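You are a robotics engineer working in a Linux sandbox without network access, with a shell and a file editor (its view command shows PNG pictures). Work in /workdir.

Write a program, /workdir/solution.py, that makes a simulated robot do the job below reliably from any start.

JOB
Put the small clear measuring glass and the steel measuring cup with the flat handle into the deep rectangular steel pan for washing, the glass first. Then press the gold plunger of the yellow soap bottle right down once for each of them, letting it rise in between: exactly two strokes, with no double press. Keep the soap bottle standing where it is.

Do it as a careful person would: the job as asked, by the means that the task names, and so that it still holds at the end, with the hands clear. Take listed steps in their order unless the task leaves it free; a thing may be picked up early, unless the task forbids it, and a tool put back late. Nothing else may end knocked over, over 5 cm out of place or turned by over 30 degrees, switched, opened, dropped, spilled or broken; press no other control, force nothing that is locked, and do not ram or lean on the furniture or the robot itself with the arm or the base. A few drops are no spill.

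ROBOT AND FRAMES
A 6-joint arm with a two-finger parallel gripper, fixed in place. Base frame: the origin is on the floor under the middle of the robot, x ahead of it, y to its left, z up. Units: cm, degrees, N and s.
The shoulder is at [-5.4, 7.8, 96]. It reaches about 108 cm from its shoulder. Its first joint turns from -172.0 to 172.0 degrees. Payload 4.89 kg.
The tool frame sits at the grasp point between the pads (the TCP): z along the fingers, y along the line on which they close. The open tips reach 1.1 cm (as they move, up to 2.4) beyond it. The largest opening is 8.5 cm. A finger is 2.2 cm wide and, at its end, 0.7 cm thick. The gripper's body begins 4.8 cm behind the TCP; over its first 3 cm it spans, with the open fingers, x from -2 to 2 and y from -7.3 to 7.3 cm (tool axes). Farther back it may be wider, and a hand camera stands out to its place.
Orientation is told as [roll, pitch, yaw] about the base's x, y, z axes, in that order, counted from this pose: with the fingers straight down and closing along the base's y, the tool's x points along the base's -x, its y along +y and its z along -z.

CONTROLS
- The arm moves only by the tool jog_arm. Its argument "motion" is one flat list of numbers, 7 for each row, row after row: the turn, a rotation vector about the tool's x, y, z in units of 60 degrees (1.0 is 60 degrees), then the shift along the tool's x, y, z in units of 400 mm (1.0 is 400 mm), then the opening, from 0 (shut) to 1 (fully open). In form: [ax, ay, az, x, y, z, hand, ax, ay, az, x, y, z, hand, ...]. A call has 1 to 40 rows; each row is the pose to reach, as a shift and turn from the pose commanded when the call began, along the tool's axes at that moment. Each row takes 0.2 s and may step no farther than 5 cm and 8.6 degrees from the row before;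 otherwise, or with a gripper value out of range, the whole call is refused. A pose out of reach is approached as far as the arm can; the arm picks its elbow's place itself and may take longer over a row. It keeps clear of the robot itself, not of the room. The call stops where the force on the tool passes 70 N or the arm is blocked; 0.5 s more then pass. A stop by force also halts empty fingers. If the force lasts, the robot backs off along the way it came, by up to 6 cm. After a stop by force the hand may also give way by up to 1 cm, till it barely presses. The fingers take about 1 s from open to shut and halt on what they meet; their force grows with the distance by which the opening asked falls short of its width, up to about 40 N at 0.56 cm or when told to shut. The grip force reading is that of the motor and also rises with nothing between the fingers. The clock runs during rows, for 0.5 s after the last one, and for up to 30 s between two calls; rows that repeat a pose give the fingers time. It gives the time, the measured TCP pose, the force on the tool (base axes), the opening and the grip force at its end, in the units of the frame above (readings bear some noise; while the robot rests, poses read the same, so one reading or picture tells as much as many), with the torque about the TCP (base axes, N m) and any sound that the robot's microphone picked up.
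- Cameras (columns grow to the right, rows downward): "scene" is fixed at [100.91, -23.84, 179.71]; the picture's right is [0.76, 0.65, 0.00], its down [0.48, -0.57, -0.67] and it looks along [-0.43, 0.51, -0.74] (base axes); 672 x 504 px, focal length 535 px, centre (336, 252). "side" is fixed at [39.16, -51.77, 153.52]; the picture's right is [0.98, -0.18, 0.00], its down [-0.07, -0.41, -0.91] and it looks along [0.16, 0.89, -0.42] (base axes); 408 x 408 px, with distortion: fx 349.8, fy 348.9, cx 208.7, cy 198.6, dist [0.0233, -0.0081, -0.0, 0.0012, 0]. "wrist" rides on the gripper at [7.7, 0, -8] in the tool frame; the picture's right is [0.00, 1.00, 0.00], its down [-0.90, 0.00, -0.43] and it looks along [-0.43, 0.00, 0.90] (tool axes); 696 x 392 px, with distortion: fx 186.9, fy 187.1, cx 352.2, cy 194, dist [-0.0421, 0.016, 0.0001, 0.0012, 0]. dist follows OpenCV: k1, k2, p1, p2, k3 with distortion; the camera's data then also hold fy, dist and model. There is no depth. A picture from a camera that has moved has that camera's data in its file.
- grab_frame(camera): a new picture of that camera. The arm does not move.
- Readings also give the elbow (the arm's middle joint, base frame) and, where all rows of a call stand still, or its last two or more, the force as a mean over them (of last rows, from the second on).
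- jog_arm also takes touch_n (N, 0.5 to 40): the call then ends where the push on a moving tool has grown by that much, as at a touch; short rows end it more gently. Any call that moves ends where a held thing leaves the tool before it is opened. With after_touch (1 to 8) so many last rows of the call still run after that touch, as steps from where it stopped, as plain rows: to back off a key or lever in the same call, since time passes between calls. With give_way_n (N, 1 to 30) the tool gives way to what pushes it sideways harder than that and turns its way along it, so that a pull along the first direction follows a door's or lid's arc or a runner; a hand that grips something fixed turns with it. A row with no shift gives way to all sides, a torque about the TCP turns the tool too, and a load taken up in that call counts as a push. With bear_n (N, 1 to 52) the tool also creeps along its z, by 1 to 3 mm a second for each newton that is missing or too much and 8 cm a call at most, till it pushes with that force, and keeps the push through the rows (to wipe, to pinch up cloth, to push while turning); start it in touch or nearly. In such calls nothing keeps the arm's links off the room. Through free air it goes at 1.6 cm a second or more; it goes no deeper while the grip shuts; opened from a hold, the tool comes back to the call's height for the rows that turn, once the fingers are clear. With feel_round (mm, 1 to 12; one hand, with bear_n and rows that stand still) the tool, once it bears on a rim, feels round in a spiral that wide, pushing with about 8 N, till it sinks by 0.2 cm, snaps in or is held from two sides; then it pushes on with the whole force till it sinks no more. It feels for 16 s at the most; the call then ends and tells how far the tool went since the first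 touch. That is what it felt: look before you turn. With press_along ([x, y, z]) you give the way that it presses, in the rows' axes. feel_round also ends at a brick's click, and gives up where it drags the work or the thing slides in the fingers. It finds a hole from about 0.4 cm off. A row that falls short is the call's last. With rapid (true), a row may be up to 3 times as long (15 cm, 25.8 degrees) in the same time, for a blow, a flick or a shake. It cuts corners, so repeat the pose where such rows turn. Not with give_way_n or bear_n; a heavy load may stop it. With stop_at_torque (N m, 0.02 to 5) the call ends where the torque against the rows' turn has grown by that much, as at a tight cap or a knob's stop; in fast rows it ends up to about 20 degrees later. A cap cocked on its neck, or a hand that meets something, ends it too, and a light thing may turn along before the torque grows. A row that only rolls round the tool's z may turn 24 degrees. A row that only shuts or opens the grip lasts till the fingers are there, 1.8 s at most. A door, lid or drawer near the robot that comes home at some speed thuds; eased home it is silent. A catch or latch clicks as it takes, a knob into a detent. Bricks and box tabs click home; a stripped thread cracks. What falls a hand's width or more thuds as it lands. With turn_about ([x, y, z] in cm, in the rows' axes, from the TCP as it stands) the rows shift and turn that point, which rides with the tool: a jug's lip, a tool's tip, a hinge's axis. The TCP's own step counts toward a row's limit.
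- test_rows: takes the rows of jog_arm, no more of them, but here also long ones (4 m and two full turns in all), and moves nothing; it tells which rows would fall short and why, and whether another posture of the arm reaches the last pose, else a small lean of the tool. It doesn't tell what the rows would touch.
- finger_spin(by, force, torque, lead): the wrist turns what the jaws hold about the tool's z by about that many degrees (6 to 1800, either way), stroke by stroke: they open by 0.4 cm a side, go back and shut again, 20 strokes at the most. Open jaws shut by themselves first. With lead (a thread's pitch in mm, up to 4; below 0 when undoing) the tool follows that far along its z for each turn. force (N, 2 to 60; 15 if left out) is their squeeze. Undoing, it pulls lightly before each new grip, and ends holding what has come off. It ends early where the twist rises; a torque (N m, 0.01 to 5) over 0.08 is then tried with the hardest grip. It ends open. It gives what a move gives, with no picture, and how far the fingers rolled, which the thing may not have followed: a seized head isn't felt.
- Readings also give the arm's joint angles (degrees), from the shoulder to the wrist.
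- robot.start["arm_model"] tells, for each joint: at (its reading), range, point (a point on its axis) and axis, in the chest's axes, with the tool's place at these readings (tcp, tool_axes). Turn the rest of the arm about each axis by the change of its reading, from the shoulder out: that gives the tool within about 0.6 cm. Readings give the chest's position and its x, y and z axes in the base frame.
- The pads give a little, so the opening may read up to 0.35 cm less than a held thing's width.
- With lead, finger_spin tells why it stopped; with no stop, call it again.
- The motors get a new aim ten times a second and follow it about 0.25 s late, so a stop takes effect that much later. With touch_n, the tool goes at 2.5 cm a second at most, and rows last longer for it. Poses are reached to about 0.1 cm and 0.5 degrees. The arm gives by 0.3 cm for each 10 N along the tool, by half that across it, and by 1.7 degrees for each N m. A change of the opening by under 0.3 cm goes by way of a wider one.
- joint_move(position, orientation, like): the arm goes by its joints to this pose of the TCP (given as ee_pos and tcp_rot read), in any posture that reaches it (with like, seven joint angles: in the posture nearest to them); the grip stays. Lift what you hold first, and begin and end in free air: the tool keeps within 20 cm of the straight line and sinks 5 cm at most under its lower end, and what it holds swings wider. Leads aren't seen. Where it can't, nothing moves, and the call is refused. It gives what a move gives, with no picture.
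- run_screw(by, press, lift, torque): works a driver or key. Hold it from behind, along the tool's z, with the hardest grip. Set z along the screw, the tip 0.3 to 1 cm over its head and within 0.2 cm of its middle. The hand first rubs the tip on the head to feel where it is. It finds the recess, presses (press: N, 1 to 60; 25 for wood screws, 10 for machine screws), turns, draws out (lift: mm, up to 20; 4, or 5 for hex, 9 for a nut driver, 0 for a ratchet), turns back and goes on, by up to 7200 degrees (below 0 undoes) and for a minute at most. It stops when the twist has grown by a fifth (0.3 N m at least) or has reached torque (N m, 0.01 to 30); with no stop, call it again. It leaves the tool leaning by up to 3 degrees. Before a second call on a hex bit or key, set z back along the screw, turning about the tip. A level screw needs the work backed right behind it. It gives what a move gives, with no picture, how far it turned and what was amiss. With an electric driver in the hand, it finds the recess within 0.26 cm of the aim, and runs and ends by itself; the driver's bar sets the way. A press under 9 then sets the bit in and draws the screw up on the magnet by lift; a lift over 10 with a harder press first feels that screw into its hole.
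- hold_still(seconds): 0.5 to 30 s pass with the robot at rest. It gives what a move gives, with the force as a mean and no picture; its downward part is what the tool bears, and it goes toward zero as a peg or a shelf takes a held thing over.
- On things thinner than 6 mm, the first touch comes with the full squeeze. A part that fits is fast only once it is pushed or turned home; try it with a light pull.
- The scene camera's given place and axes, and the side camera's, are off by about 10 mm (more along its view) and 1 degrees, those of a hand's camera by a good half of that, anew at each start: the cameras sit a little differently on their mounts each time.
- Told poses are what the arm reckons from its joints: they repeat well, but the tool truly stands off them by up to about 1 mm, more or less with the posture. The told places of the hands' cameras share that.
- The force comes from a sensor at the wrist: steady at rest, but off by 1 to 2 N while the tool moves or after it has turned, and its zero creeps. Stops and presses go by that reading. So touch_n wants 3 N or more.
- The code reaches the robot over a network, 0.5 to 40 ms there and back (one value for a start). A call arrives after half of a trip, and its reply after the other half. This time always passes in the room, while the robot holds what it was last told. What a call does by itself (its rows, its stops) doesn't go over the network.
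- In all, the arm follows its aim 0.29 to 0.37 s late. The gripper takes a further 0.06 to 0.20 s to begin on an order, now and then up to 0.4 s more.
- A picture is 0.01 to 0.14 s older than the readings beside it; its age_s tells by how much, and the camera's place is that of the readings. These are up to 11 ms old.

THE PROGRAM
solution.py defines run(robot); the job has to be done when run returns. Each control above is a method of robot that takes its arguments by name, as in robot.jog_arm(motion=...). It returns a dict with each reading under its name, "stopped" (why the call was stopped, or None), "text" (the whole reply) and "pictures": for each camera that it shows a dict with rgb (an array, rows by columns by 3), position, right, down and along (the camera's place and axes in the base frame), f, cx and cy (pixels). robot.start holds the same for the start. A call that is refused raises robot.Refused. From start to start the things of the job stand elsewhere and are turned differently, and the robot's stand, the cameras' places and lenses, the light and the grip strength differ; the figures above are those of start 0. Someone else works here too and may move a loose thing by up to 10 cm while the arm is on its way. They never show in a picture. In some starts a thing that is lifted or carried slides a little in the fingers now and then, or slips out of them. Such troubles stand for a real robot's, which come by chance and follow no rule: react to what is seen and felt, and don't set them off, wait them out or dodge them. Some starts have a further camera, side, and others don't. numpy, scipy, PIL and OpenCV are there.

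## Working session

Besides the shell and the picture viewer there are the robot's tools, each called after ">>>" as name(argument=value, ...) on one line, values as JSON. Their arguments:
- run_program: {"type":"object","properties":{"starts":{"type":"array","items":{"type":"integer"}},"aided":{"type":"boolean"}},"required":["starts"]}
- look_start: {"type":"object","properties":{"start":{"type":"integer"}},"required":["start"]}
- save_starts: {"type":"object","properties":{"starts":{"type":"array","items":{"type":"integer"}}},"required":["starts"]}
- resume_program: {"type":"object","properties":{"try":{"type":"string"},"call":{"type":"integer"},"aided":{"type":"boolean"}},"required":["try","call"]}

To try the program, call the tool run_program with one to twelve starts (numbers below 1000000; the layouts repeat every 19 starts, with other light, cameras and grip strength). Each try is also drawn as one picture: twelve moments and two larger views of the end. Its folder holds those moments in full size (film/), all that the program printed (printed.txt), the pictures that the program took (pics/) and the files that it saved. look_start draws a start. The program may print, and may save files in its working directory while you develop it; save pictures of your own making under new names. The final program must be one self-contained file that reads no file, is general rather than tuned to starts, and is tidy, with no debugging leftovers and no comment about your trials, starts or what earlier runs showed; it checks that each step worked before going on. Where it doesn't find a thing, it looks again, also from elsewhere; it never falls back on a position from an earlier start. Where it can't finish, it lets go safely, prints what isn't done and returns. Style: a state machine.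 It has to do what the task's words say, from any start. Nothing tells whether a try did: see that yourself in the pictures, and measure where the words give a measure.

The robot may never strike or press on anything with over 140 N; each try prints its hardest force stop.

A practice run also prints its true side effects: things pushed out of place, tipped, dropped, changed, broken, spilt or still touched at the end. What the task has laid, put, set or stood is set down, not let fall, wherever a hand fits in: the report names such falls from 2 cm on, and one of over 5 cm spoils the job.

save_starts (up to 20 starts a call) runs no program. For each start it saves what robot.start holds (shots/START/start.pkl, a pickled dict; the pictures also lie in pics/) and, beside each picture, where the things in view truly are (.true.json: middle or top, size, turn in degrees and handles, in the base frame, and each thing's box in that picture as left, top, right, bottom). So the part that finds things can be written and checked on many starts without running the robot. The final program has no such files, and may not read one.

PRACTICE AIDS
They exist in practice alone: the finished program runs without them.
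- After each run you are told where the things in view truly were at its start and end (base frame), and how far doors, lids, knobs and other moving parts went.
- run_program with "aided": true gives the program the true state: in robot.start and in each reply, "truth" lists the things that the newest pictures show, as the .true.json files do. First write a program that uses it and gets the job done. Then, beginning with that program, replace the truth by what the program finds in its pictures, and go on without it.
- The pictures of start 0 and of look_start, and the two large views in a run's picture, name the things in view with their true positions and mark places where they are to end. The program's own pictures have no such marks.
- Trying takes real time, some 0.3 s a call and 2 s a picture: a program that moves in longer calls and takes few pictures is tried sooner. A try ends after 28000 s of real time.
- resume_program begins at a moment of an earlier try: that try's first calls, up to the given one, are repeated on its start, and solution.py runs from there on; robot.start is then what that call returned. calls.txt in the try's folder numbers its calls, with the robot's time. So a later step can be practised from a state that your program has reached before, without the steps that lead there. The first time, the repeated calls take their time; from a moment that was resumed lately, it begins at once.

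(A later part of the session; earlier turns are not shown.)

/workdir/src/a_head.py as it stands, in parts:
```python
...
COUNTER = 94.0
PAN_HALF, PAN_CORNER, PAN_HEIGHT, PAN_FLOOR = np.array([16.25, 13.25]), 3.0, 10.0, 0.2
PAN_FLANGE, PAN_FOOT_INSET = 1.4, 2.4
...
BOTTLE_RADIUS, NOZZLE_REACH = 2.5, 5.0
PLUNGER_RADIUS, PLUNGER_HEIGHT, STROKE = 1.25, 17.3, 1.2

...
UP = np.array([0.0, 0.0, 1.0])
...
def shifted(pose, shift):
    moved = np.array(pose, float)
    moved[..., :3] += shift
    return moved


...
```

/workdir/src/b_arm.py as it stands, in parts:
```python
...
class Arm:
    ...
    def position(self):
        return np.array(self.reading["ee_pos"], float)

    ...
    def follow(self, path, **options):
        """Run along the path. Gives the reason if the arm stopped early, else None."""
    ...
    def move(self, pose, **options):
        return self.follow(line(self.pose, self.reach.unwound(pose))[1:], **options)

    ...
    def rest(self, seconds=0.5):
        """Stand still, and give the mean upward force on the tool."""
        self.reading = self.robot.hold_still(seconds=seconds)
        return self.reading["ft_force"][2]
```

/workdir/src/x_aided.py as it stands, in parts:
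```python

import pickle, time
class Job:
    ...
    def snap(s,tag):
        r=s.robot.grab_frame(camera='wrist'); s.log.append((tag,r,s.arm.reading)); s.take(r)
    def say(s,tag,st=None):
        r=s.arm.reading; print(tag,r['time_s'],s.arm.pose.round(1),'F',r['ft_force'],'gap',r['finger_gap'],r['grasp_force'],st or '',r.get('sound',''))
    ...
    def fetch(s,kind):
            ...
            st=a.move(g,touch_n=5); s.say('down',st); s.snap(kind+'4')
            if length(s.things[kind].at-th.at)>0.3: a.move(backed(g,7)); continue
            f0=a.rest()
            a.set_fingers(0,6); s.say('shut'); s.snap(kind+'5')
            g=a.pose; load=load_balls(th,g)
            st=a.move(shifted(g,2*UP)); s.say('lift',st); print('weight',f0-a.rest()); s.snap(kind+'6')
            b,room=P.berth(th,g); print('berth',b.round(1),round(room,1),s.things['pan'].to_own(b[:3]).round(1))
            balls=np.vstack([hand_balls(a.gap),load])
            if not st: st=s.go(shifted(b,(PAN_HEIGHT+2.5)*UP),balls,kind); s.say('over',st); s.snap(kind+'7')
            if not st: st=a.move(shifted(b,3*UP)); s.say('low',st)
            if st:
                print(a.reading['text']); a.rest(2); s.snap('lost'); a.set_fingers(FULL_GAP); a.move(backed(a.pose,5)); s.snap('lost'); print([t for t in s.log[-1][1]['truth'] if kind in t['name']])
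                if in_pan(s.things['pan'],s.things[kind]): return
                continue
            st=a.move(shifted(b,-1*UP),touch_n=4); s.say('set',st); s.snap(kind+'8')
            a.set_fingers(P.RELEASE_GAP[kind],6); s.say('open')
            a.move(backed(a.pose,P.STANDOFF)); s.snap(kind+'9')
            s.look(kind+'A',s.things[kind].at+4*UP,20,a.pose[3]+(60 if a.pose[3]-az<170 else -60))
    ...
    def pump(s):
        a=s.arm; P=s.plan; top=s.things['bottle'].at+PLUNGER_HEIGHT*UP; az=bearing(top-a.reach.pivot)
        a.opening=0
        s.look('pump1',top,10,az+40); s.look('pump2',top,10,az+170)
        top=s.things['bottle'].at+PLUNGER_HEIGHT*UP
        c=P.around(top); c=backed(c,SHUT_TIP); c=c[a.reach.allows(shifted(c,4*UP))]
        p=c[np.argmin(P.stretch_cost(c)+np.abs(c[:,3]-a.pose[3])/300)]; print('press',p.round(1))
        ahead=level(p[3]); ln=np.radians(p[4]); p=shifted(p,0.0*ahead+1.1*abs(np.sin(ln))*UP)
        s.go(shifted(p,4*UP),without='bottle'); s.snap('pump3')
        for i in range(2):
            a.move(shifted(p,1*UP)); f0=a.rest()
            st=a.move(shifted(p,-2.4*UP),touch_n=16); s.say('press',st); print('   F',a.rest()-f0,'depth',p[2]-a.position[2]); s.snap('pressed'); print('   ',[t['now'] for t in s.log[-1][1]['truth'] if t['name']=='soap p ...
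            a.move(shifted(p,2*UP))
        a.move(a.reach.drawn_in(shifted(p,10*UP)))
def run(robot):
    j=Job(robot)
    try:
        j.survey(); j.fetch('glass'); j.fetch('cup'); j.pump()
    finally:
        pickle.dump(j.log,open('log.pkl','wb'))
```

>>> run_program(starts=[0,3,7], aided=true)

```text
start 0: the program ran to its end; ended at 140 s after 88 calls; force stops 0; side effects: none; picture: runs/004_start0/film.png
truly, at the start (base frame, cm): measuring glass middle [81.5, 3.9, 98.2], turned -167.0 degrees; steel pan middle [58.2, 50.7, 99.0], turned -45.0 degrees; measuring cup middle [71.5, 25.7, 96.6], turned -38.0 degrees; soap pump middle [69.1, 47.2, 110.8], slid to -0.0 (shut 0.0, open 1.2)
truly, at the end (base frame, cm): measuring glass middle [55.0, 58.1, 98.6], turned -164.0 degrees; steel pan middle [58.2, 50.7, 99.0], turned -45.0 degrees; measuring cup middle [60.1, 45.6, 97.0], turned -77.0 degrees; soap pump middle [69.1, 47.2, 110.8], slid to -0.0 (shut 0.0, open 1.2); soap bottle middle [69.9, 47.5, 101.3], turned -45.0 degrees; front right hob knob middle [99.5, 38.5, 95.6], turned to 0.0 degrees (shut 0.0, open 240.0); butter dish middle [98.7, 59.2, 96.8], turned -45.0 degrees
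truly, parts that move: soap pump slides from 0 (shut) to 12 (open) mm: -0 at the start, -0 to 8.7 on the way, -0 at the end; front right hob knob turns from 0 (shut) to 240 (open) degrees: 0 at the start, 0 to 0 on the way, 0 at the end; utensil drawer slides from 0 (shut) to 340 (open) mm: 0 at the start, 0 to 0 on the way, 0 at the end; front left hob knob turns from 0 (shut) to 240 (open) degrees: 0 at the start, 0 to 0 on the way, 0 at the end
 -> [ 55.   58.1 106.8] -167.0 tilt 0
low 65.6 [5.510e+01 5.820e+01 1.033e+02 1.000e+02 1.000e-01] F [0.0, 1.1, -1.4] gap 5.74 36.7  
set 67.7 [5.510e+01 5.820e+01 1.003e+02 9.990e+01 1.000e-01] F [0.1, -0.5, 0.7] gap 5.62 33.6 stopped in row 2: the force on the tool changed by as much as was asked; the commanded pose now lies on the row's line, as far along as the tool got 
   truth glass [ 55.   58.1 106.8] -> [55.  58.1 94.4] -164.0 tilt 0
open 71.3 [5.510e+01 5.820e+01 1.003e+02 1.000e+02 1.000e-01] F [0.3, -0.3, -0.3] gap 8.51 0.1  
[{'name': 'measuring glass', 'centre': [55.0, 58.1, 98.6], 'size': [5.8, 5.7, 8.3], 'yaw': -164.0, 'tilt': 0, 'foot_top_z': [94.4, 102.7]}]
grasp cup [ 67.4  24.7  98.4 170.    0. ] plan s 0.2
down 90.2 [ 67.4  24.8  98.4 170.    0. ] F [0.1, -0.3, -0.5] gap 4.0 0.1  
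shut 95.0 [ 6.74e+01  2.48e+01  9.87e+01  1.70e+02 -1.00e-01] F [-0.3, 1.6, 5.1] gap 0.44 36.1  
lift 95.8 [ 67.4  24.8 100.4 170.    0.2] F [-0.3, 0.1, -0.7] gap 0.44 36.8  
weight 0.7
   truth cup [67.9 28.4 93.9] -> [67.8 28.3 95.2] -35.0 tilt 5
berth [ 5.65e+01  4.74e+01  9.89e+01  1.30e+02 -1.00e-01] 2.1 [ 1.2 -3.6  4.9]
over 101.5 [ 56.5  47.4 111.3 130.2  -0.2] F [0.3, -0.1, -1.2] gap 0.44 36.1  
   truth cup [67.8 28.3 95.2] -> [ 59.   49.8 104.7] -75.0 tilt 5
low 102.9 [ 56.4  47.3 102.  129.8  -0.2] F [0.4, -0.5, -0.9] gap 0.44 36.9  
set 104.4 [ 56.5  47.3 100.8 129.9  -0.2] F [-0.2, -0.3, -0.4] gap 0.44 36.1 stopped in row 2: the force on the tool changed by as much as was asked; the commanded pose now lies on the row's line, as far along as the tool got 
   truth cup [ 59.   49.8 104.7] -> [59.1 49.7 94.3] -76.0 tilt 4
open 106.6 [ 56.5  47.3 100.8 129.9  -0.2] F [-0.2, -0.3, -0.3] gap 2.41 0.0  
[{'name': 'measuring cup', 'centre': [60.1, 45.6, 97.0], 'size': [16.5, 7.8, 5.2], 'yaw': -77.0, 'tilt': 0, 'foot_top_z': [94.4, 99.6], 'handles': [[61.2, 40.8, 99.4]]}]
press [ 69.6  47.3 113.9 210.   -8. ]
press 130.6 [ 69.7  47.3 113.2 209.9  -8.2] F [0.1, 0.1, 7.4] gap 0.0 30.0 stopped in row 2: the force on the tool changed by as much as was asked; the commanded pose now lies on the row's line, as far along as the tool got 
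   F 6.3999999999999995 depth 0.8697337760358437
    [0.82]
press 136.5 [ 69.6  47.3 113.2 209.9  -8.3] F [-0.5, 0.4, 7.0] gap 0.0 30.0 stopped in row 2: the force on the tool changed by as much as was asked; the commanded pose now lies on the row's line, as far along as the tool got 
   F 7.5 depth 0.9097337760358357
    [0.87]

start 3: the program ran to its end; ended at 140 s after 89 calls; force stops 0; side effects: none; picture: runs/004_start3/film.png
truly, at the start (base frame, cm): measuring glass middle [99.2, 8.2, 98.2], turned -110.0 degrees; steel pan middle [53.9, 46.8, 99.0], turned -45.0 degrees; measuring cup middle [78.9, 27.1, 96.6], turned -4.0 degrees; soap pump middle [64.8, 43.4, 110.8], slid to -0.0 (shut 0.0, open 1.2)
truly, at the end (base frame, cm): measuring glass middle [51.7, 55.5, 98.6], turned 12.0 degrees; steel pan middle [53.9, 46.8, 99.0], turned -45.0 degrees; measuring cup middle [55.7, 43.0, 97.0], turned -65.0 degrees; soap pump middle [64.8, 43.4, 110.8], slid to -0.0 (shut 0.0, open 1.2); soap bottle middle [65.5, 43.7, 101.3], turned -45.0 degrees
truly, parts that move: soap pump slides from 0 (shut) to 12 (open) mm: -0 at the start, -0 to 8.6 on the way, -0 at the end; front right hob knob turns from 0 (shut) to 240 (open) degrees: 0 at the start, 0 to 0 on the way, 0 at the end; front left hob knob turns from 0 (shut) to 240 (open) degrees: 0 at the start, 0 to 0 on the way, 0 at the end; kitchen scale tare button slides from 0 (shut) to 2 (open) mm: -0 at the start, -0 to -0 on the way, -0 at the end
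p 5.52 25.0  
   truth glass [99.3  8.3 96. ] -> [ 51.7  55.5 107. ] 12.0 tilt 0
low 63.0 [ 51.7  55.3 103.2 270.  -24.1] F [1.3, -0.5, -1.0] gap 5.52 25.2  
set 65.2 [ 51.8  55.3 100.1 270.  -24.5] F [-0.1, 0.5, 0.0] gap 5.52 26.4 stopped in row 2: the force on the tool changed by as much as was asked; the commanded pose now lies on the row's line, as far along as the tool got 
   truth glass [ 51.7  55.5 107. ] -> [51.7 55.5 94.4] 12.0 tilt 0
open 68.8 [ 51.8  55.3 100.1 270.  -24.5] F [0.3, 0.6, -0.1] gap 8.51 0.1  
[{'name': 'measuring glass', 'centre': [51.7, 55.5, 98.6], 'size': [5.8, 5.7, 8.3], 'yaw': 12.0, 'tilt': 0, 'foot_top_z': [94.4, 102.7]}]
grasp cup [ 76.4  24.2  98.4 210.    0. ] plan s 0.1
down 87.6 [ 76.4  24.2  98.4 210.   -0.3] F [0.9, -0.4, -0.6] gap 4.0 0.1  
shut 92.8 [ 76.4  24.3  98.7 210.   -0.4] F [0.0, 0.9, 5.9] gap 0.53 28.0  
lift 93.7 [ 7.640e+01  2.430e+01  1.004e+02  2.099e+02 -2.000e-01] F [-0.5, -0.1, -1.5] gap 0.53 27.0  
weight 1.0999999999999999
   truth cup [74.6 27.4 93.9] -> [74.6 27.4 95.1] -3.0 tilt 6
berth [ 52.1  43.7  98.9 150.   -0.4] 2.2 [ 1.  -3.5  4.9]
over 101.0 [ 52.2  43.6 111.5 149.9  -0.2] F [-0.5, -0.7, -1.3] gap 0.53 27.6  
   truth cup [74.6 27.4 95.1] -> [ 53.9  46.7 105.7] -62.0 tilt 5
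low 102.4 [ 52.1  43.7 101.9 149.9  -0.2] F [-0.3, -0.6, -0.4] gap 0.53 27.4  
set 104.2 [ 52.2  43.7 100.  150.   -0.3] F [-0.3, -0.4, 0.0] gap 0.53 27.2 stopped in row 2: the force on the tool changed by as much as was asked; the commanded pose now lies on the row's line, as far along as the tool got 
   truth cup [ 53.9  46.7 105.7] -> [53.9 46.7 94.3] -62.0 tilt 4
open 106.5 [ 52.2  43.6 100.  150.   -0.3] F [-0.3, -0.2, -0.6] gap 2.44 0.0  
[{'name': 'measuring cup', 'centre': [55.7, 43.0, 97.0], 'size': [16.5, 7.8, 5.2], 'yaw': -65.0, 'tilt': 0, 'foot_top_z': [94.4, 99.6], 'handles': [[57.7, 38.5, 99.4]]}]
press [ 65.5  43.7 113.9 210.    0. ]
press 130.7 [ 65.5  43.7 113.  210.   -0.3] F [-0.9, -0.5, 7.3] gap 0.0 20.4 stopped in row 2: the force on the tool changed by as much as was asked; the commanded pose now lies on the row's line, as far along as the tool got 
   F 7.3 depth 0.8599999999999994
    [0.85]
press 136.8 [ 6.55e+01  4.37e+01  1.13e+02  2.10e+02 -1.00e-01] F [0.6, 0.2, 6.9] gap 0.0 19.5 stopped in row 2: the force on the tool changed by as much as was asked; the commanded pose now lies on the row's line, as far along as the tool got 
   F 7.1000000000000005 depth 0.8599999999999994
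    [0.84]

start 7: the program ran to its end; ended at 142 s after 88 calls; force stops 0; side effects: none; picture: runs/004_start7/film.png
truly, at the start (base frame, cm): measuring glass middle [78.8, 12.3, 98.2], turned 94.0 degrees; steel pan middle [68.4, 47.6, 99.0], turned -45.0 degrees; measuring cup middle [89.7, 29.4, 96.6], turned 45.0 degrees; soap pump middle [79.3, 44.2, 110.8], slid to -0.0 (shut 0.0, open 1.2)
truly, at the end (base frame, cm): measuring glass middle [64.2, 53.8, 98.6], turned 104.0 degrees; steel pan middle [68.4, 47.6, 99.0], turned -45.0 degrees; measuring cup middle [69.8, 41.6, 97.0], turned -67.0 degrees; soap pump middle [79.3, 44.2, 110.8], slid to -0.0 (shut 0.0, open 1.2); soap bottle middle [80.0, 44.4, 101.3], turned -45.0 degrees; front right hob knob middle [103.1, 42.0, 95.6], turned to 0.0 degrees (shut 0.0, open 240.0); butter dish middle [102.2, 62.8, 96.8], turned -45.0 degrees; front left hob knob middle [108.8, 47.6, 95.6], turned to 0.0 degrees (shut 0.0, open 240.0)
truly, parts that move: soap pump slides from 0 (shut) to 12 (open) mm: -0 at the start, -0 to 12 on the way, -0 at the end; front right hob knob turns from 0 (shut) to 240 (open) degrees: 0 at the start, 0 to 0 on the way, 0 at the end; front left hob knob turns from 0 (shut) to 240 (open) degrees: 0 at the start, 0 to 0 on the way, 0 at the end; rear left hob knob turns from 0 (shut) to 240 (open) degrees: 0 at the start, 0 to 0 on the way, 0 at the end
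1.8 [ 64.2  53.9 112.7 100.   -0.3] F [0.3, 0.4, -1.1] gap 5.63 27.9  
   truth glass [78.8 12.3 96.1] -> [ 64.1  53.9 106.6] 104.0 tilt 0
low 63.2 [ 64.3  54.  103.3 100.   -0.3] F [0.0, 0.0, -1.0] gap 5.63 27.6  
set 65.4 [ 64.2  53.9 100.4 100.   -0.5] F [0.5, 0.0, 0.3] gap 5.63 27.7 stopped in row 2: the force on the tool changed by as much as was asked; the commanded pose now lies on the row's line, as far along as the tool got 
   truth glass [ 64.1  53.9 106.6] -> [64.2 53.9 94.4] 104.0 tilt 0
open 69.1 [ 64.2  53.9 100.4 100.   -0.5] F [0.0, -0.2, -0.2] gap 8.51 0.0  
[{'name': 'measuring glass', 'centre': [64.2, 53.8, 98.6], 'size': [5.8, 5.7, 8.3], 'yaw': 104.0, 'tilt': 0, 'foot_top_z': [94.4, 102.7]}]
grasp cup [ 87.3  22.7  98.4 190.    0. ] plan s 0.1
down 87.1 [ 87.2  22.7  98.3 190.    0. ] F [0.5, -0.5, -0.3] gap 3.96 0.1  
shut 91.7 [ 8.720e+01  2.280e+01  9.860e+01  1.899e+02 -1.000e-01] F [0.0, 0.7, 4.0] gap 0.56 17.5  
   truth cup [86.6 26.3 94. ] -> [86.5 26.2 93.7] 49.0 tilt 3
lift 92.6 [8.730e+01 2.270e+01 1.003e+02 1.899e+02 1.000e-01] F [0.2, 0.0, -1.1] gap 0.56 17.7  
weight 1.0999999999999999
   truth cup [86.5 26.2 93.7] -> [86.5 26.1 94.7] 49.0 tilt 5
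berth [65.  46.7 98.8 70.  -0.1] 1.8 [-1.8 -3.   4.8]
over 101.4 [ 65.   46.8 111.3  70.   -0. ] F [-2.1, 1.0, 1.1] gap 0.52 17.3  
   truth cup [86.5 26.1 94.7] -> [ 68.2  45.6 105.5] -67.0 tilt 5
low 102.9 [ 65.   46.8 101.9  70.   -0. ] F [-2.2, 0.9, 1.3] gap 0.52 17.7  
set 104.8 [65.1 46.7 99.5 70.   0. ] F [0.5, 0.4, -0.9] gap 0.52 17.0 stopped in row 2: the force on the tool changed by as much as was asked; the commanded pose now lies on the row's line, as far along as the tool got 
   truth cup [ 68.2  45.6 105.5] -> [68.2 45.6 93.8] -67.0 tilt 4
open 107.1 [65.  46.6 99.5 70.  -0.3] F [0.0, 0.1, -0.6] gap 2.39 0.0  
   truth cup [68.2 45.6 93.8] -> [68.1 45.6 94.4] -67.0 tilt 0
[{'name': 'measuring cup', 'centre': [69.8, 41.6, 97.0], 'size': [16.5, 7.8, 5.2], 'yaw': -67.0, 'tilt': 0, 'foot_top_z': [94.4, 99.6], 'handles': [[71.7, 37.2, 99.4]]}]
press [ 79.4  44.2 113.8 200.  -16. ]
press 132.5 [ 79.3  44.2 113.2 200.  -16.6] F [-0.2, -0.4, 6.8] gap 0.0 21.2 stopped in row 2: the force on the tool changed by as much as was asked; the commanded pose now lies on the row's line, as far along as the tool got 
   F 9.8 depth 0.9902291616506602
    [0.83]
press 138.6 [ 79.3  44.2 112.7 200.  -16.4] F [-0.1, -1.4, 15.3] gap 0.0 21.3  
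   F 16.0 depth 1.400229161650671
    [1.2]
```

```bash
cd /workdir; for s in 0 3 7; do head -12 runs/004_start$s/printed.txt | cut -c1-150; echo; done
```

```text
grasp glass [ 81.5   3.9 100.1 100.    0. ] plan s 0.2
down 49.2 [ 8.160e+01  4.000e+00  1.001e+02  1.000e+02 -1.000e-01] F [0.0, 0.4, -0.2] gap 8.51 0.1  
shut 53.5 [ 81.6   3.9 100.1  99.9   0.3] F [0.6, 1.2, -0.6] gap 5.74 36.8  
lift 54.3 [ 81.5   3.9 102.   99.9   0.3] F [0.4, 0.6, -1.5] gap 5.74 36.5  
weight 1.4000000000000001
   truth glass [81.6  3.9 94. ] -> [81.5  3.9 96. ] -167.0 tilt 0
berth [ 55.1  58.2 100.3 100.    0.3] 2.6 [-7.5  3.1  6.3]
over 64.2 [ 55.1  58.1 112.8  99.9   0.6] F [0.3, 1.0, -1.0] gap 5.74 36.8  
   truth glass [81.5  3.9 96. ] -> [ 55.   58.1 106.8] -167.0 tilt 0
low 65.6 [5.510e+01 5.820e+01 1.033e+02 1.000e+02 1.000e-01] F [0.0, 1.1, -1.4] gap 5.74 36.7  
set 67.7 [5.510e+01 5.820e+01 1.003e+02 9.990e+01 1.000e-01] F [0.1, -0.5, 0.7] gap 5.62 33.6 stopped in row 2: the force on the tool changed by as mu
   truth glass [ 55.   58.1 106.8] -> [55.  58.1 94.4] -164.0 tilt 0

grasp glass [ 99.2   8.2 100.1 150.  -24. ] plan s 0.2
down 45.1 [ 99.2   8.2 100.1 149.7 -24.4] F [0.2, 0.0, -0.4] gap 8.51 0.0  
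shut 49.2 [ 99.2   8.2 100.  149.7 -24.3] F [0.5, 0.4, -0.4] gap 5.63 27.4  
lift 50.1 [ 99.2   8.2 102.1 149.7 -24.3] F [0.3, 0.1, -0.9] gap 5.63 27.0  
weight 1.3
   truth glass [99.2  8.3 94. ] -> [99.3  8.3 96. ] -110.0 tilt 0
berth [ 51.8  55.3 100.2 270.  -24.3] 2.5 [-7.5  4.5  6.2]
over 61.5 [ 51.8  55.4 112.7 269.9 -24.1] F [0.8, -0.1, -1.4] gap 5.52 25.0  
   truth glass [99.3  8.3 96. ] -> [ 51.7  55.5 107. ] 12.0 tilt 0
low 63.0 [ 51.7  55.3 103.2 270.  -24.1] F [1.3, -0.5, -1.0] gap 5.52 25.2  
set 65.2 [ 51.8  55.3 100.1 270.  -24.5] F [-0.1, 0.5, 0.0] gap 5.52 26.4 stopped in row 2: the force on the tool changed by as much as was asked; the
   truth glass [ 51.7  55.5 107. ] -> [51.7 55.5 94.4] 12.0 tilt 0

grasp glass [ 78.8  12.3 100.1  90.    0. ] plan s 0.2
down 48.3 [ 78.8  12.3 100.1  90.   -0.3] F [0.0, 0.3, -0.8] gap 8.51 0.0  
shut 52.4 [ 78.8  12.3 100.1  90.   -0.3] F [0.1, 0.1, -0.2] gap 5.63 27.2  
lift 53.2 [ 78.8  12.3 102.1  90.   -0.3] F [0.4, 0.7, -1.3] gap 5.63 28.3  
weight 0.9999999999999999
   truth glass [78.8 12.3 94. ] -> [78.8 12.3 96.1] 94.0 tilt 0
berth [ 64.2  54.  100.3 100.   -0.3] 2.6 [-7.5  1.5  6.3]
over 61.8 [ 64.2  53.9 112.7 100.   -0.3] F [0.3, 0.4, -1.1] gap 5.63 27.9  
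   truth glass [78.8 12.3 96.1] -> [ 64.1  53.9 106.6] 104.0 tilt 0
low 63.2 [ 64.3  54.  103.3 100.   -0.3] F [0.0, 0.0, -1.0] gap 5.63 27.6  
set 65.4 [ 64.2  53.9 100.4 100.   -0.5] F [0.5, 0.0, 0.3] gap 5.63 27.7 stopped in row 2: the force on the tool changed by as much as was asked; the 
   truth glass [ 64.1  53.9 106.6] -> [64.2 53.9 94.4] 104.0 tilt 0
```

View /workdir/runs/004_start0/film.png

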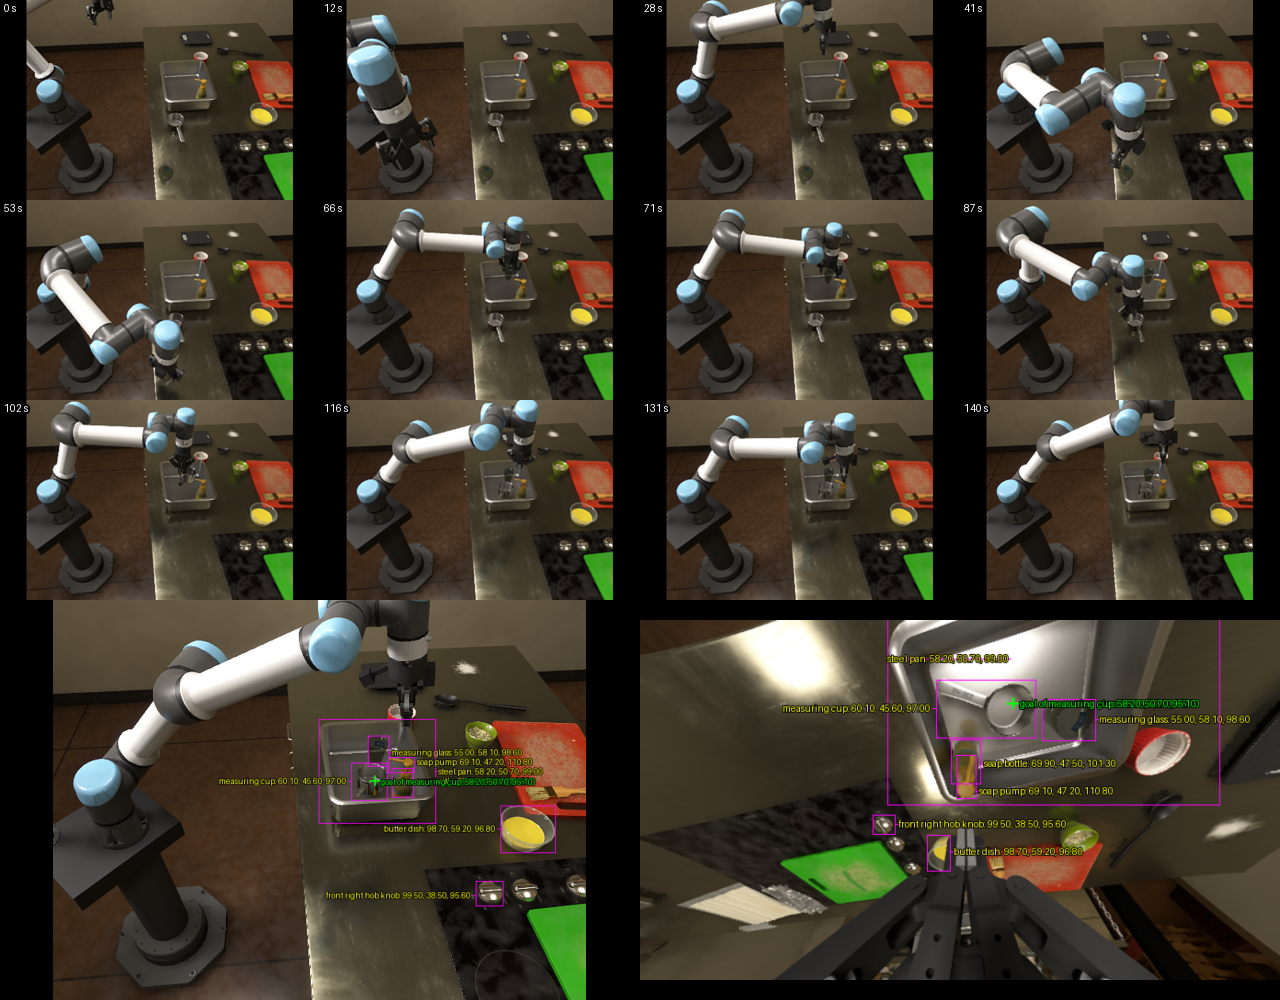

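```bash
cd /workdir; python3 - <<'EOF'
s=open('src/a_head.py').read()
s=s.replace("3.0, 10.0, 0.2","3.0, 10.0, 0.4").replace("1.25, 17.3, 1.2","1.25, 17.1, 1.2")
open('src/a_head.py','w').write(s)
s=open('src/x_aided.py').read()
s=s.replace("import pickle, time","import pickle, time, builtins\nnp.set_printoptions(suppress=True)\nOUT=[]\ndef print(*a): OUT.append(' '.join(map(str,a)))")
s=s.replace("(PAN_HEIGHT+2.5)*UP","(PAN_HEIGHT+3)*UP").replace("shifted(b,3*UP)","shifted(b,4*UP)")
s=s.replace("""            st=a.move(shifted(p,-2.4*UP),touch_n=16); s.say('press',st); print('   F',a.rest()-f0,'depth',p[2]-a.position[2]); s.snap('pressed'); print('   ',[t['now'] for t in s.log[-1][1]['truth'] if t['name']=='soap pump'])
""","""            st=a.follow(np.linspace(a.pose,shifted(p,-1.5*UP),13)[1:],touch_n=35); s.say('press',st)
            for k in range(4):
                F=a.rest()-f0; print('   F',round(F,1),'depth',round(p[2]-a.position[2],2))
                if F>20: break
                a.move(shifted(a.pose,-0.25*UP))
            if i==0: s.snap('pressed')
""")
s=s.replace("        pickle.dump(j.log,open('log.pkl','wb'))","        pickle.dump(j.log,open('log.pkl','wb')); open('out.txt','w').write('\\n'.join(OUT))")
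open('src/x_aided.py','w').write(s)
EOF
cat src/a_head.py src/b_arm.py src/c_plan.py src/x_aided.py > solution.py; df -h . | tail -1; du -sh runs/004_start0
```

```text
/dev/vda        252G  1.6G   80G   2% /
44M	runs/004_start0
```

>>> run_program(starts=[20,21,22,23,24,25,26,27,28,29], aided=true)

```text
start 20: the program crashed; ended at 110 s after 67 calls; force stops 0; side effects: measuring cup is still touched; picture: runs/005_start20/film.png
truly, at the start (base frame, cm): measuring glass middle [59.0, 21.9, 98.2], turned -150.0 degrees; steel pan middle [55.6, 55.6, 99.0], turned -45.0 degrees; measuring cup middle [72.5, 27.9, 96.6], turned -45.0 degrees; soap pump middle [66.5, 52.1, 110.8], slid to -0.0 (shut 0.0, open 1.2)
truly, at the end (base frame, cm): measuring glass middle [52.5, 63.0, 98.6], turned -159.0 degrees; steel pan middle [55.6, 55.6, 99.0], turned -45.0 degrees; measuring cup middle [63.5, 29.0, 98.5], turned -49.0 degrees; soap pump middle [66.5, 52.1, 110.8], slid to -0.0 (shut 0.0, open 1.2); soap bottle middle [67.2, 52.4, 101.3], turned -45.0 degrees; front right hob knob middle [96.0, 35.0, 95.6], turned to 0.0 degrees (shut 0.0, open 240.0); front left hob knob middle [101.7, 40.5, 95.6], turned to 0.0 degrees (shut 0.0, open 240.0); butter dish middle [95.1, 55.7, 96.8], turned -45.0 degrees
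truly, parts that move: soap pump slides from 0 (shut) to 12 (open) mm: -0 at the start, -0 to -0 on the way, -0 at the end; front right hob knob turns from 0 (shut) to 240 (open) degrees: 0 at the start, 0 to 0 on the way, 0 at the end; front left hob knob turns from 0 (shut) to 240 (open) degrees: 0 at the start, 0 to 0 on the way, 0 at the end
Traceback (most recent call last):
  File "solution.py", line 506, in run
    j.survey(); j.fetch('glass'); j.fetch('cup'); j.pump()
                                  ~~~~~~~^^^^^^^
  File "solution.py", line 472, in fetch
    if not st: st=s.go(shifted(b,(PAN_HEIGHT+3)*UP),balls,kind); s.say('over',st); s.snap(kind+'7')
                  ~~~~^^^^^^^^^^^^^^^^^^^^^^^^^^^^^^^^^^^^^^^^^
  File "solution.py", line 439, in go
    st=s.arm.follow(s.plan.route(s.arm.pose,pose,hand_balls(s.arm.opening) if balls is None else balls,without))
                    ~~~~~~~~~~~~^^^^^^^^^^^^^^^^^^^^^^^^^^^^^^^^^^^^^^^^^^^^^^^^^^^^^^^^^^^^^^^^^^^^^^^^^^^^^^^
  File "solution.py", line 413, in route
    raise Trouble("there is no clear path")
<run_path>.Trouble: there is no clear path

start 21: the program ran to its end; ended at 168 s after 118 calls; force stops 0; side effects: measuring cup was let fall 5 cm into its place; picture: runs/005_start21/film.png
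truly, at the start (base frame, cm): measuring glass middle [89.5, 4.1, 98.2], turned -65.0 degrees; steel pan middle [48.3, 53.5, 99.0], turned -45.0 degrees; measuring cup middle [72.1, 26.1, 96.6], turned -76.0 degrees; soap pump middle [59.2, 50.1, 110.8], slid to -0.0 (shut 0.0, open 1.2)
truly, at the end (base frame, cm): measuring glass middle [45.2, 61.0, 98.6], turned -79.0 degrees; steel pan middle [48.3, 53.5, 99.0], turned -45.0 degrees; measuring cup middle [63.0, 20.6, 96.7], turned -59.0 degrees; soap pump middle [59.2, 50.1, 110.8], slid to -0.0 (shut 0.0, open 1.2); soap bottle middle [59.9, 50.3, 101.3], turned -45.0 degrees; pinch bowl middle [70.5, 82.5, 96.8], turned -45.0 degrees
truly, parts that move: soap pump slides from 0 (shut) to 12 (open) mm: -0 at the start, -0 to 12 on the way, -0 at the end; front right hob knob turns from 0 (shut) to 240 (open) degrees: 0 at the start, 0 to 0 on the way, 0 at the end; front left hob knob turns from 0 (shut) to 240 (open) degrees: 0 at the start, 0 to 0 on the way, 0 at the end; kitchen scale tare button slides from 0 (shut) to 2 (open) mm: -0 at the start, -0 to -0 on the way, -0 at the end

start 22: the program ran to its end; ended at 161 s after 103 calls; force stops 0; side effects: none; picture: runs/005_start22/film.png
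truly, at the start (base frame, cm): measuring glass middle [99.2, 8.2, 98.2], turned -110.0 degrees; steel pan middle [53.9, 46.8, 99.0], turned -45.0 degrees; measuring cup middle [78.9, 27.1, 96.6], turned -4.0 degrees; soap pump middle [64.8, 43.4, 110.8], slid to -0.0 (shut 0.0, open 1.2)
truly, at the end (base frame, cm): measuring glass middle [51.8, 55.3, 98.6], turned 11.0 degrees; steel pan middle [53.9, 46.8, 99.0], turned -45.0 degrees; measuring cup middle [52.1, 48.4, 97.0], turned 36.0 degrees; soap pump middle [64.7, 43.4, 110.8], slid to -0.0 (shut 0.0, open 1.2); soap bottle middle [65.5, 43.6, 101.3], turned -45.0 degrees
truly, parts that move: soap pump slides from 0 (shut) to 12 (open) mm: -0 at the start, -0 to 12 on the way, -0 at the end; front right hob knob turns from 0 (shut) to 240 (open) degrees: 0 at the start, 0 to 0 on the way, 0 at the end; front left hob knob turns from 0 (shut) to 240 (open) degrees: 0 at the start, 0 to 0 on the way, 0 at the end; utensil drawer slides from 0 (shut) to 340 (open) mm: 0 at the start, 0 to 0 on the way, 0 at the end; kitchen scale tare button slides from 0 (shut) to 2 (open) mm: -0 at the start, -0 to -0 on the way, -0 at the end

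start 23: the program ran to its end; ended at 155 s after 102 calls; force stops 0; side effects: none; picture: runs/005_start23/film.png
truly, at the start (base frame, cm): measuring glass middle [94.5, 9.9, 98.2], turned -96.0 degrees; steel pan middle [59.2, 42.6, 99.0], turned -45.0 degrees; measuring cup middle [80.6, 24.4, 96.6], turned 45.0 degrees; soap pump middle [70.1, 39.1, 110.8], slid to -0.0 (shut 0.0, open 1.2)
truly, at the end (base frame, cm): measuring glass middle [57.0, 51.2, 98.6], turned 34.0 degrees; steel pan middle [59.2, 42.6, 99.0], turned -45.0 degrees; measuring cup middle [57.4, 39.0, 97.0], turned -33.0 degrees; soap pump middle [70.1, 39.1, 110.8], slid to -0.0 (shut 0.0, open 1.2); soap bottle middle [70.9, 39.4, 101.3], turned -45.0 degrees; front right hob knob middle [92.4, 38.5, 95.6], turned to 0.0 degrees (shut 0.0, open 240.0); front left hob knob middle [98.2, 44.0, 95.6], turned to 0.0 degrees (shut 0.0, open 240.0); butter dish middle [91.6, 59.2, 96.8], turned -45.0 degrees
truly, parts that move: soap pump slides from 0 (shut) to 12 (open) mm: -0 at the start, -0 to 12 on the way, -0 at the end; front right hob knob turns from 0 (shut) to 240 (open) degrees: 0 at the start, 0 to 0 on the way, 0 at the end; front left hob knob turns from 0 (shut) to 240 (open) degrees: 0 at the start, 0 to 0 on the way, 0 at the end; rear left hob knob turns from 0 (shut) to 240 (open) degrees: 0 at the start, 0 to 0 on the way, 0 at the end

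start 24: the program ran to its end; ended at 177 s after 110 calls; force stops 0; side effects: none; picture: runs/005_start24/film.png
truly, at the start (base frame, cm): measuring glass middle [96.7, 23.6, 98.2], turned -31.0 degrees; steel pan middle [64.9, 51.1, 99.0], turned -45.0 degrees; measuring cup middle [86.3, 32.9, 96.6], turned 45.0 degrees; soap pump middle [75.8, 47.6, 110.8], slid to -0.0 (shut 0.0, open 1.2)
truly, at the end (base frame, cm): measuring glass middle [62.9, 59.4, 98.6], turned 99.0 degrees; steel pan middle [64.9, 51.1, 99.0], turned -45.0 degrees; measuring cup middle [63.0, 47.6, 97.0], turned -36.0 degrees; soap pump middle [75.8, 47.6, 110.8], slid to -0.0 (shut 0.0, open 1.2); soap bottle middle [76.5, 47.9, 101.3], turned -45.0 degrees; front right hob knob middle [103.1, 42.0, 95.6], turned to 0.0 degrees (shut 0.0, open 240.0); butter dish middle [102.2, 62.8, 96.8], turned -45.0 degrees
truly, parts that move: soap pump slides from 0 (shut) to 12 (open) mm: -0 at the start, -0 to 12 on the way, -0 at the end; front right hob knob turns from 0 (shut) to 240 (open) degrees: 0 at the start, 0 to 0 on the way, 0 at the end; front left hob knob turns from 0 (shut) to 240 (open) degrees: 0 at the start, 0 to 0 on the way, 0 at the end; rear left hob knob turns from 0 (shut) to 240 (open) degrees: 0 at the start, 0 to 0 on the way, 0 at the end

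start 25: the program ran to its end; ended at 192 s after 129 calls; force stops 0; side effects: measuring cup was dropped, not set down; measuring cup was let fall 6 cm into its place; picture: runs/005_start25/film.png
truly, at the start (base frame, cm): measuring glass middle [88.2, 2.3, 98.2], turned 20.0 degrees; steel pan middle [44.0, 51.1, 99.0], turned -45.0 degrees; measuring cup middle [64.1, 33.9, 96.6], turned 30.0 degrees; soap pump middle [54.9, 47.6, 110.8], slid to -0.0 (shut 0.0, open 1.2)
truly, at the end (base frame, cm): measuring glass middle [40.9, 58.5, 98.6], turned 13.0 degrees; steel pan middle [44.0, 51.1, 99.0], turned -45.0 degrees; measuring cup middle [73.0, 29.6, 96.7], turned 92.0 degrees; soap pump middle [54.9, 47.6, 110.8], slid to -0.0 (shut 0.0, open 1.2); soap bottle middle [55.6, 47.9, 101.3], turned -45.0 degrees
truly, parts that move: soap pump slides from 0 (shut) to 12 (open) mm: -0 at the start, -0 to 12 on the way, -0 at the end; front right hob knob turns from 0 (shut) to 240 (open) degrees: 0 at the start, 0 to 0 on the way, 0 at the end; front left hob knob turns from 0 (shut) to 240 (open) degrees: 0 at the start, 0 to 0 on the way, 0 at the end; utensil drawer slides from 0 (shut) to 340 (open) mm: 0 at the start, 0 to 0 on the way, 0 at the end

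start 26: the program ran to its end; ended at 163 s after 101 calls; force stops 0; side effects: none; picture: runs/005_start26/film.png
truly, at the start (base frame, cm): measuring glass middle [78.8, 12.3, 98.2], turned 94.0 degrees; steel pan middle [68.4, 47.6, 99.0], turned -45.0 degrees; measuring cup middle [89.7, 29.4, 96.6], turned 45.0 degrees; soap pump middle [79.3, 44.2, 110.8], slid to -0.0 (shut 0.0, open 1.2)
truly, at the end (base frame, cm): measuring glass middle [64.3, 53.9, 98.6], turned 104.0 degrees; steel pan middle [68.4, 47.6, 99.0], turned -45.0 degrees; measuring cup middle [68.1, 42.0, 97.0], turned -61.0 degrees; soap pump middle [79.2, 44.2, 110.8], slid to -0.0 (shut 0.0, open 1.2); soap bottle middle [80.0, 44.4, 101.3], turned -45.0 degrees; front right hob knob middle [103.1, 42.0, 95.6], turned to 0.0 degrees (shut 0.0, open 240.0); butter dish middle [102.2, 62.8, 96.8], turned -45.0 degrees; front left hob knob middle [108.8, 47.6, 95.6], turned to 0.0 degrees (shut 0.0, open 240.0)
truly, parts that move: soap pump slides from 0 (shut) to 12 (open) mm: -0 at the start, -0 to 12 on the way, -0 at the end; front right hob knob turns from 0 (shut) to 240 (open) degrees: 0 at the start, 0 to 0 on the way, 0 at the end; front left hob knob turns from 0 (shut) to 240 (open) degrees: 0 at the start, 0 to 0 on the way, 0 at the end; rear left hob knob turns from 0 (shut) to 240 (open) degrees: 0 at the start, 0 to 0 on the way, 0 at the end

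start 27: the program ran to its end; ended at 159 s after 102 calls; force stops 0; side effects: none; picture: runs/005_start27/film.png
truly, at the start (base frame, cm): measuring glass middle [96.4, 11.9, 98.2], turned -140.0 degrees; steel pan middle [48.5, 48.5, 99.0], turned -45.0 degrees; measuring cup middle [65.8, 18.8, 96.6], turned -101.0 degrees; soap pump middle [59.4, 45.0, 110.8], slid to -0.0 (shut 0.0, open 1.2)
truly, at the end (base frame, cm): measuring glass middle [46.5, 56.9, 98.6], turned -31.0 degrees; steel pan middle [48.5, 48.5, 99.0], turned -45.0 degrees; measuring cup middle [45.0, 45.2, 97.0], turned -49.0 degrees; soap pump middle [59.4, 45.1, 110.8], slid to -0.0 (shut 0.0, open 1.2); soap bottle middle [60.2, 45.3, 101.3], turned -45.0 degrees
truly, parts that move: soap pump slides from 0 (shut) to 12 (open) mm: -0 at the start, -0 to 12 on the way, -0 at the end; front right hob knob turns from 0 (shut) to 240 (open) degrees: 0 at the start, 0 to 0 on the way, 0 at the end; front left hob knob turns from 0 (shut) to 240 (open) degrees: 0 at the start, 0 to 0 on the way, 0 at the end; rear left hob knob turns from 0 (shut) to 240 (open) degrees: 0 at the start, 0 to 0 on the way, 0 at the end; utensil drawer slides from 0 (shut) to 340 (open) mm: 0 at the start, 0 to 0 on the way, 0 at the end; kitchen scale tare button slides from 0 (shut) to 2 (open) mm: -0 at the start, -0 to -0 on the way, -0 at the end

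start 28: the program ran to its end; ended at 176 s after 109 calls; force stops 0; side effects: none; picture: runs/005_start28/film.png
truly, at the start (base frame, cm): measuring glass middle [90.9, 16.6, 98.2], turned -38.0 degrees; steel pan middle [60.3, 55.7, 99.0], turned -45.0 degrees; measuring cup middle [77.5, 32.9, 96.6], turned -66.0 degrees; soap pump middle [71.2, 52.2, 110.8], slid to -0.0 (shut 0.0, open 1.2)
truly, at the end (base frame, cm): measuring glass middle [56.1, 62.0, 98.6], turned 3.0 degrees; steel pan middle [60.3, 55.7, 99.0], turned -45.0 degrees; measuring cup middle [57.1, 55.0, 97.0], turned 175.0 degrees; soap pump middle [71.2, 52.2, 110.8], slid to -0.0 (shut 0.0, open 1.2); soap bottle middle [72.0, 52.5, 101.3], turned -45.0 degrees; butter dish middle [102.2, 62.8, 96.8], turned -45.0 degrees; front right hob knob middle [103.1, 42.0, 95.6], turned to 0.0 degrees (shut 0.0, open 240.0)
truly, parts that move: soap pump slides from 0 (shut) to 12 (open) mm: -0 at the start, -0 to 12 on the way, -0 at the end; front right hob knob turns from 0 (shut) to 240 (open) degrees: 0 at the start, 0 to 0 on the way, 0 at the end; front left hob knob turns from 0 (shut) to 240 (open) degrees: 0 at the start, 0 to 0 on the way, 0 at the end; utensil drawer slides from 0 (shut) to 340 (open) mm: 0 at the start, 0 to 0 on the way, 0 at the end; rear left hob knob turns from 0 (shut) to 240 (open) degrees: 0 at the start, 0 to 0 on the way, 0 at the end

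start 29: the program ran to its end; ended at 154 s after 102 calls; force stops 0; side effects: none; picture: runs/005_start29/film.png
truly, at the start (base frame, cm): measuring glass middle [87.2, -2.7, 98.2], turned -104.0 degrees; steel pan middle [68.6, 40.3, 99.0], turned -45.0 degrees; measuring cup middle [90.0, 22.1, 96.6], turned 45.0 degrees; soap pump middle [79.5, 36.9, 110.8], slid to -0.0 (shut 0.0, open 1.2)
truly, at the end (base frame, cm): measuring glass middle [65.4, 47.7, 98.6], turned -94.0 degrees; steel pan middle [68.6, 40.3, 99.0], turned -45.0 degrees; measuring cup middle [66.9, 36.9, 97.0], turned -32.0 degrees; soap pump middle [79.4, 36.9, 110.8], slid to -0.0 (shut 0.0, open 1.2); soap bottle middle [80.2, 37.2, 101.3], turned -45.0 degrees; front right hob knob middle [103.1, 35.0, 95.6], turned to 0.0 degrees (shut 0.0, open 240.0); butter dish middle [102.2, 55.7, 96.8], turned -45.0 degrees; front left hob knob middle [108.8, 40.5, 95.6], turned to 0.0 degrees (shut 0.0, open 240.0)
truly, parts that move: soap pump slides from 0 (shut) to 12 (open) mm: -0 at the start, -0 to 12 on the way, -0 at the end; front right hob knob turns from 0 (shut) to 240 (open) degrees: 0 at the start, 0 to 0 on the way, 0 at the end; front left hob knob turns from 0 (shut) to 240 (open) degrees: 0 at the start, 0 to 0 on the way, 0 at the end; rear left hob knob turns from 0 (shut) to 240 (open) degrees: 0 at the start, 0 to 0 on the way, 0 at the end
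```

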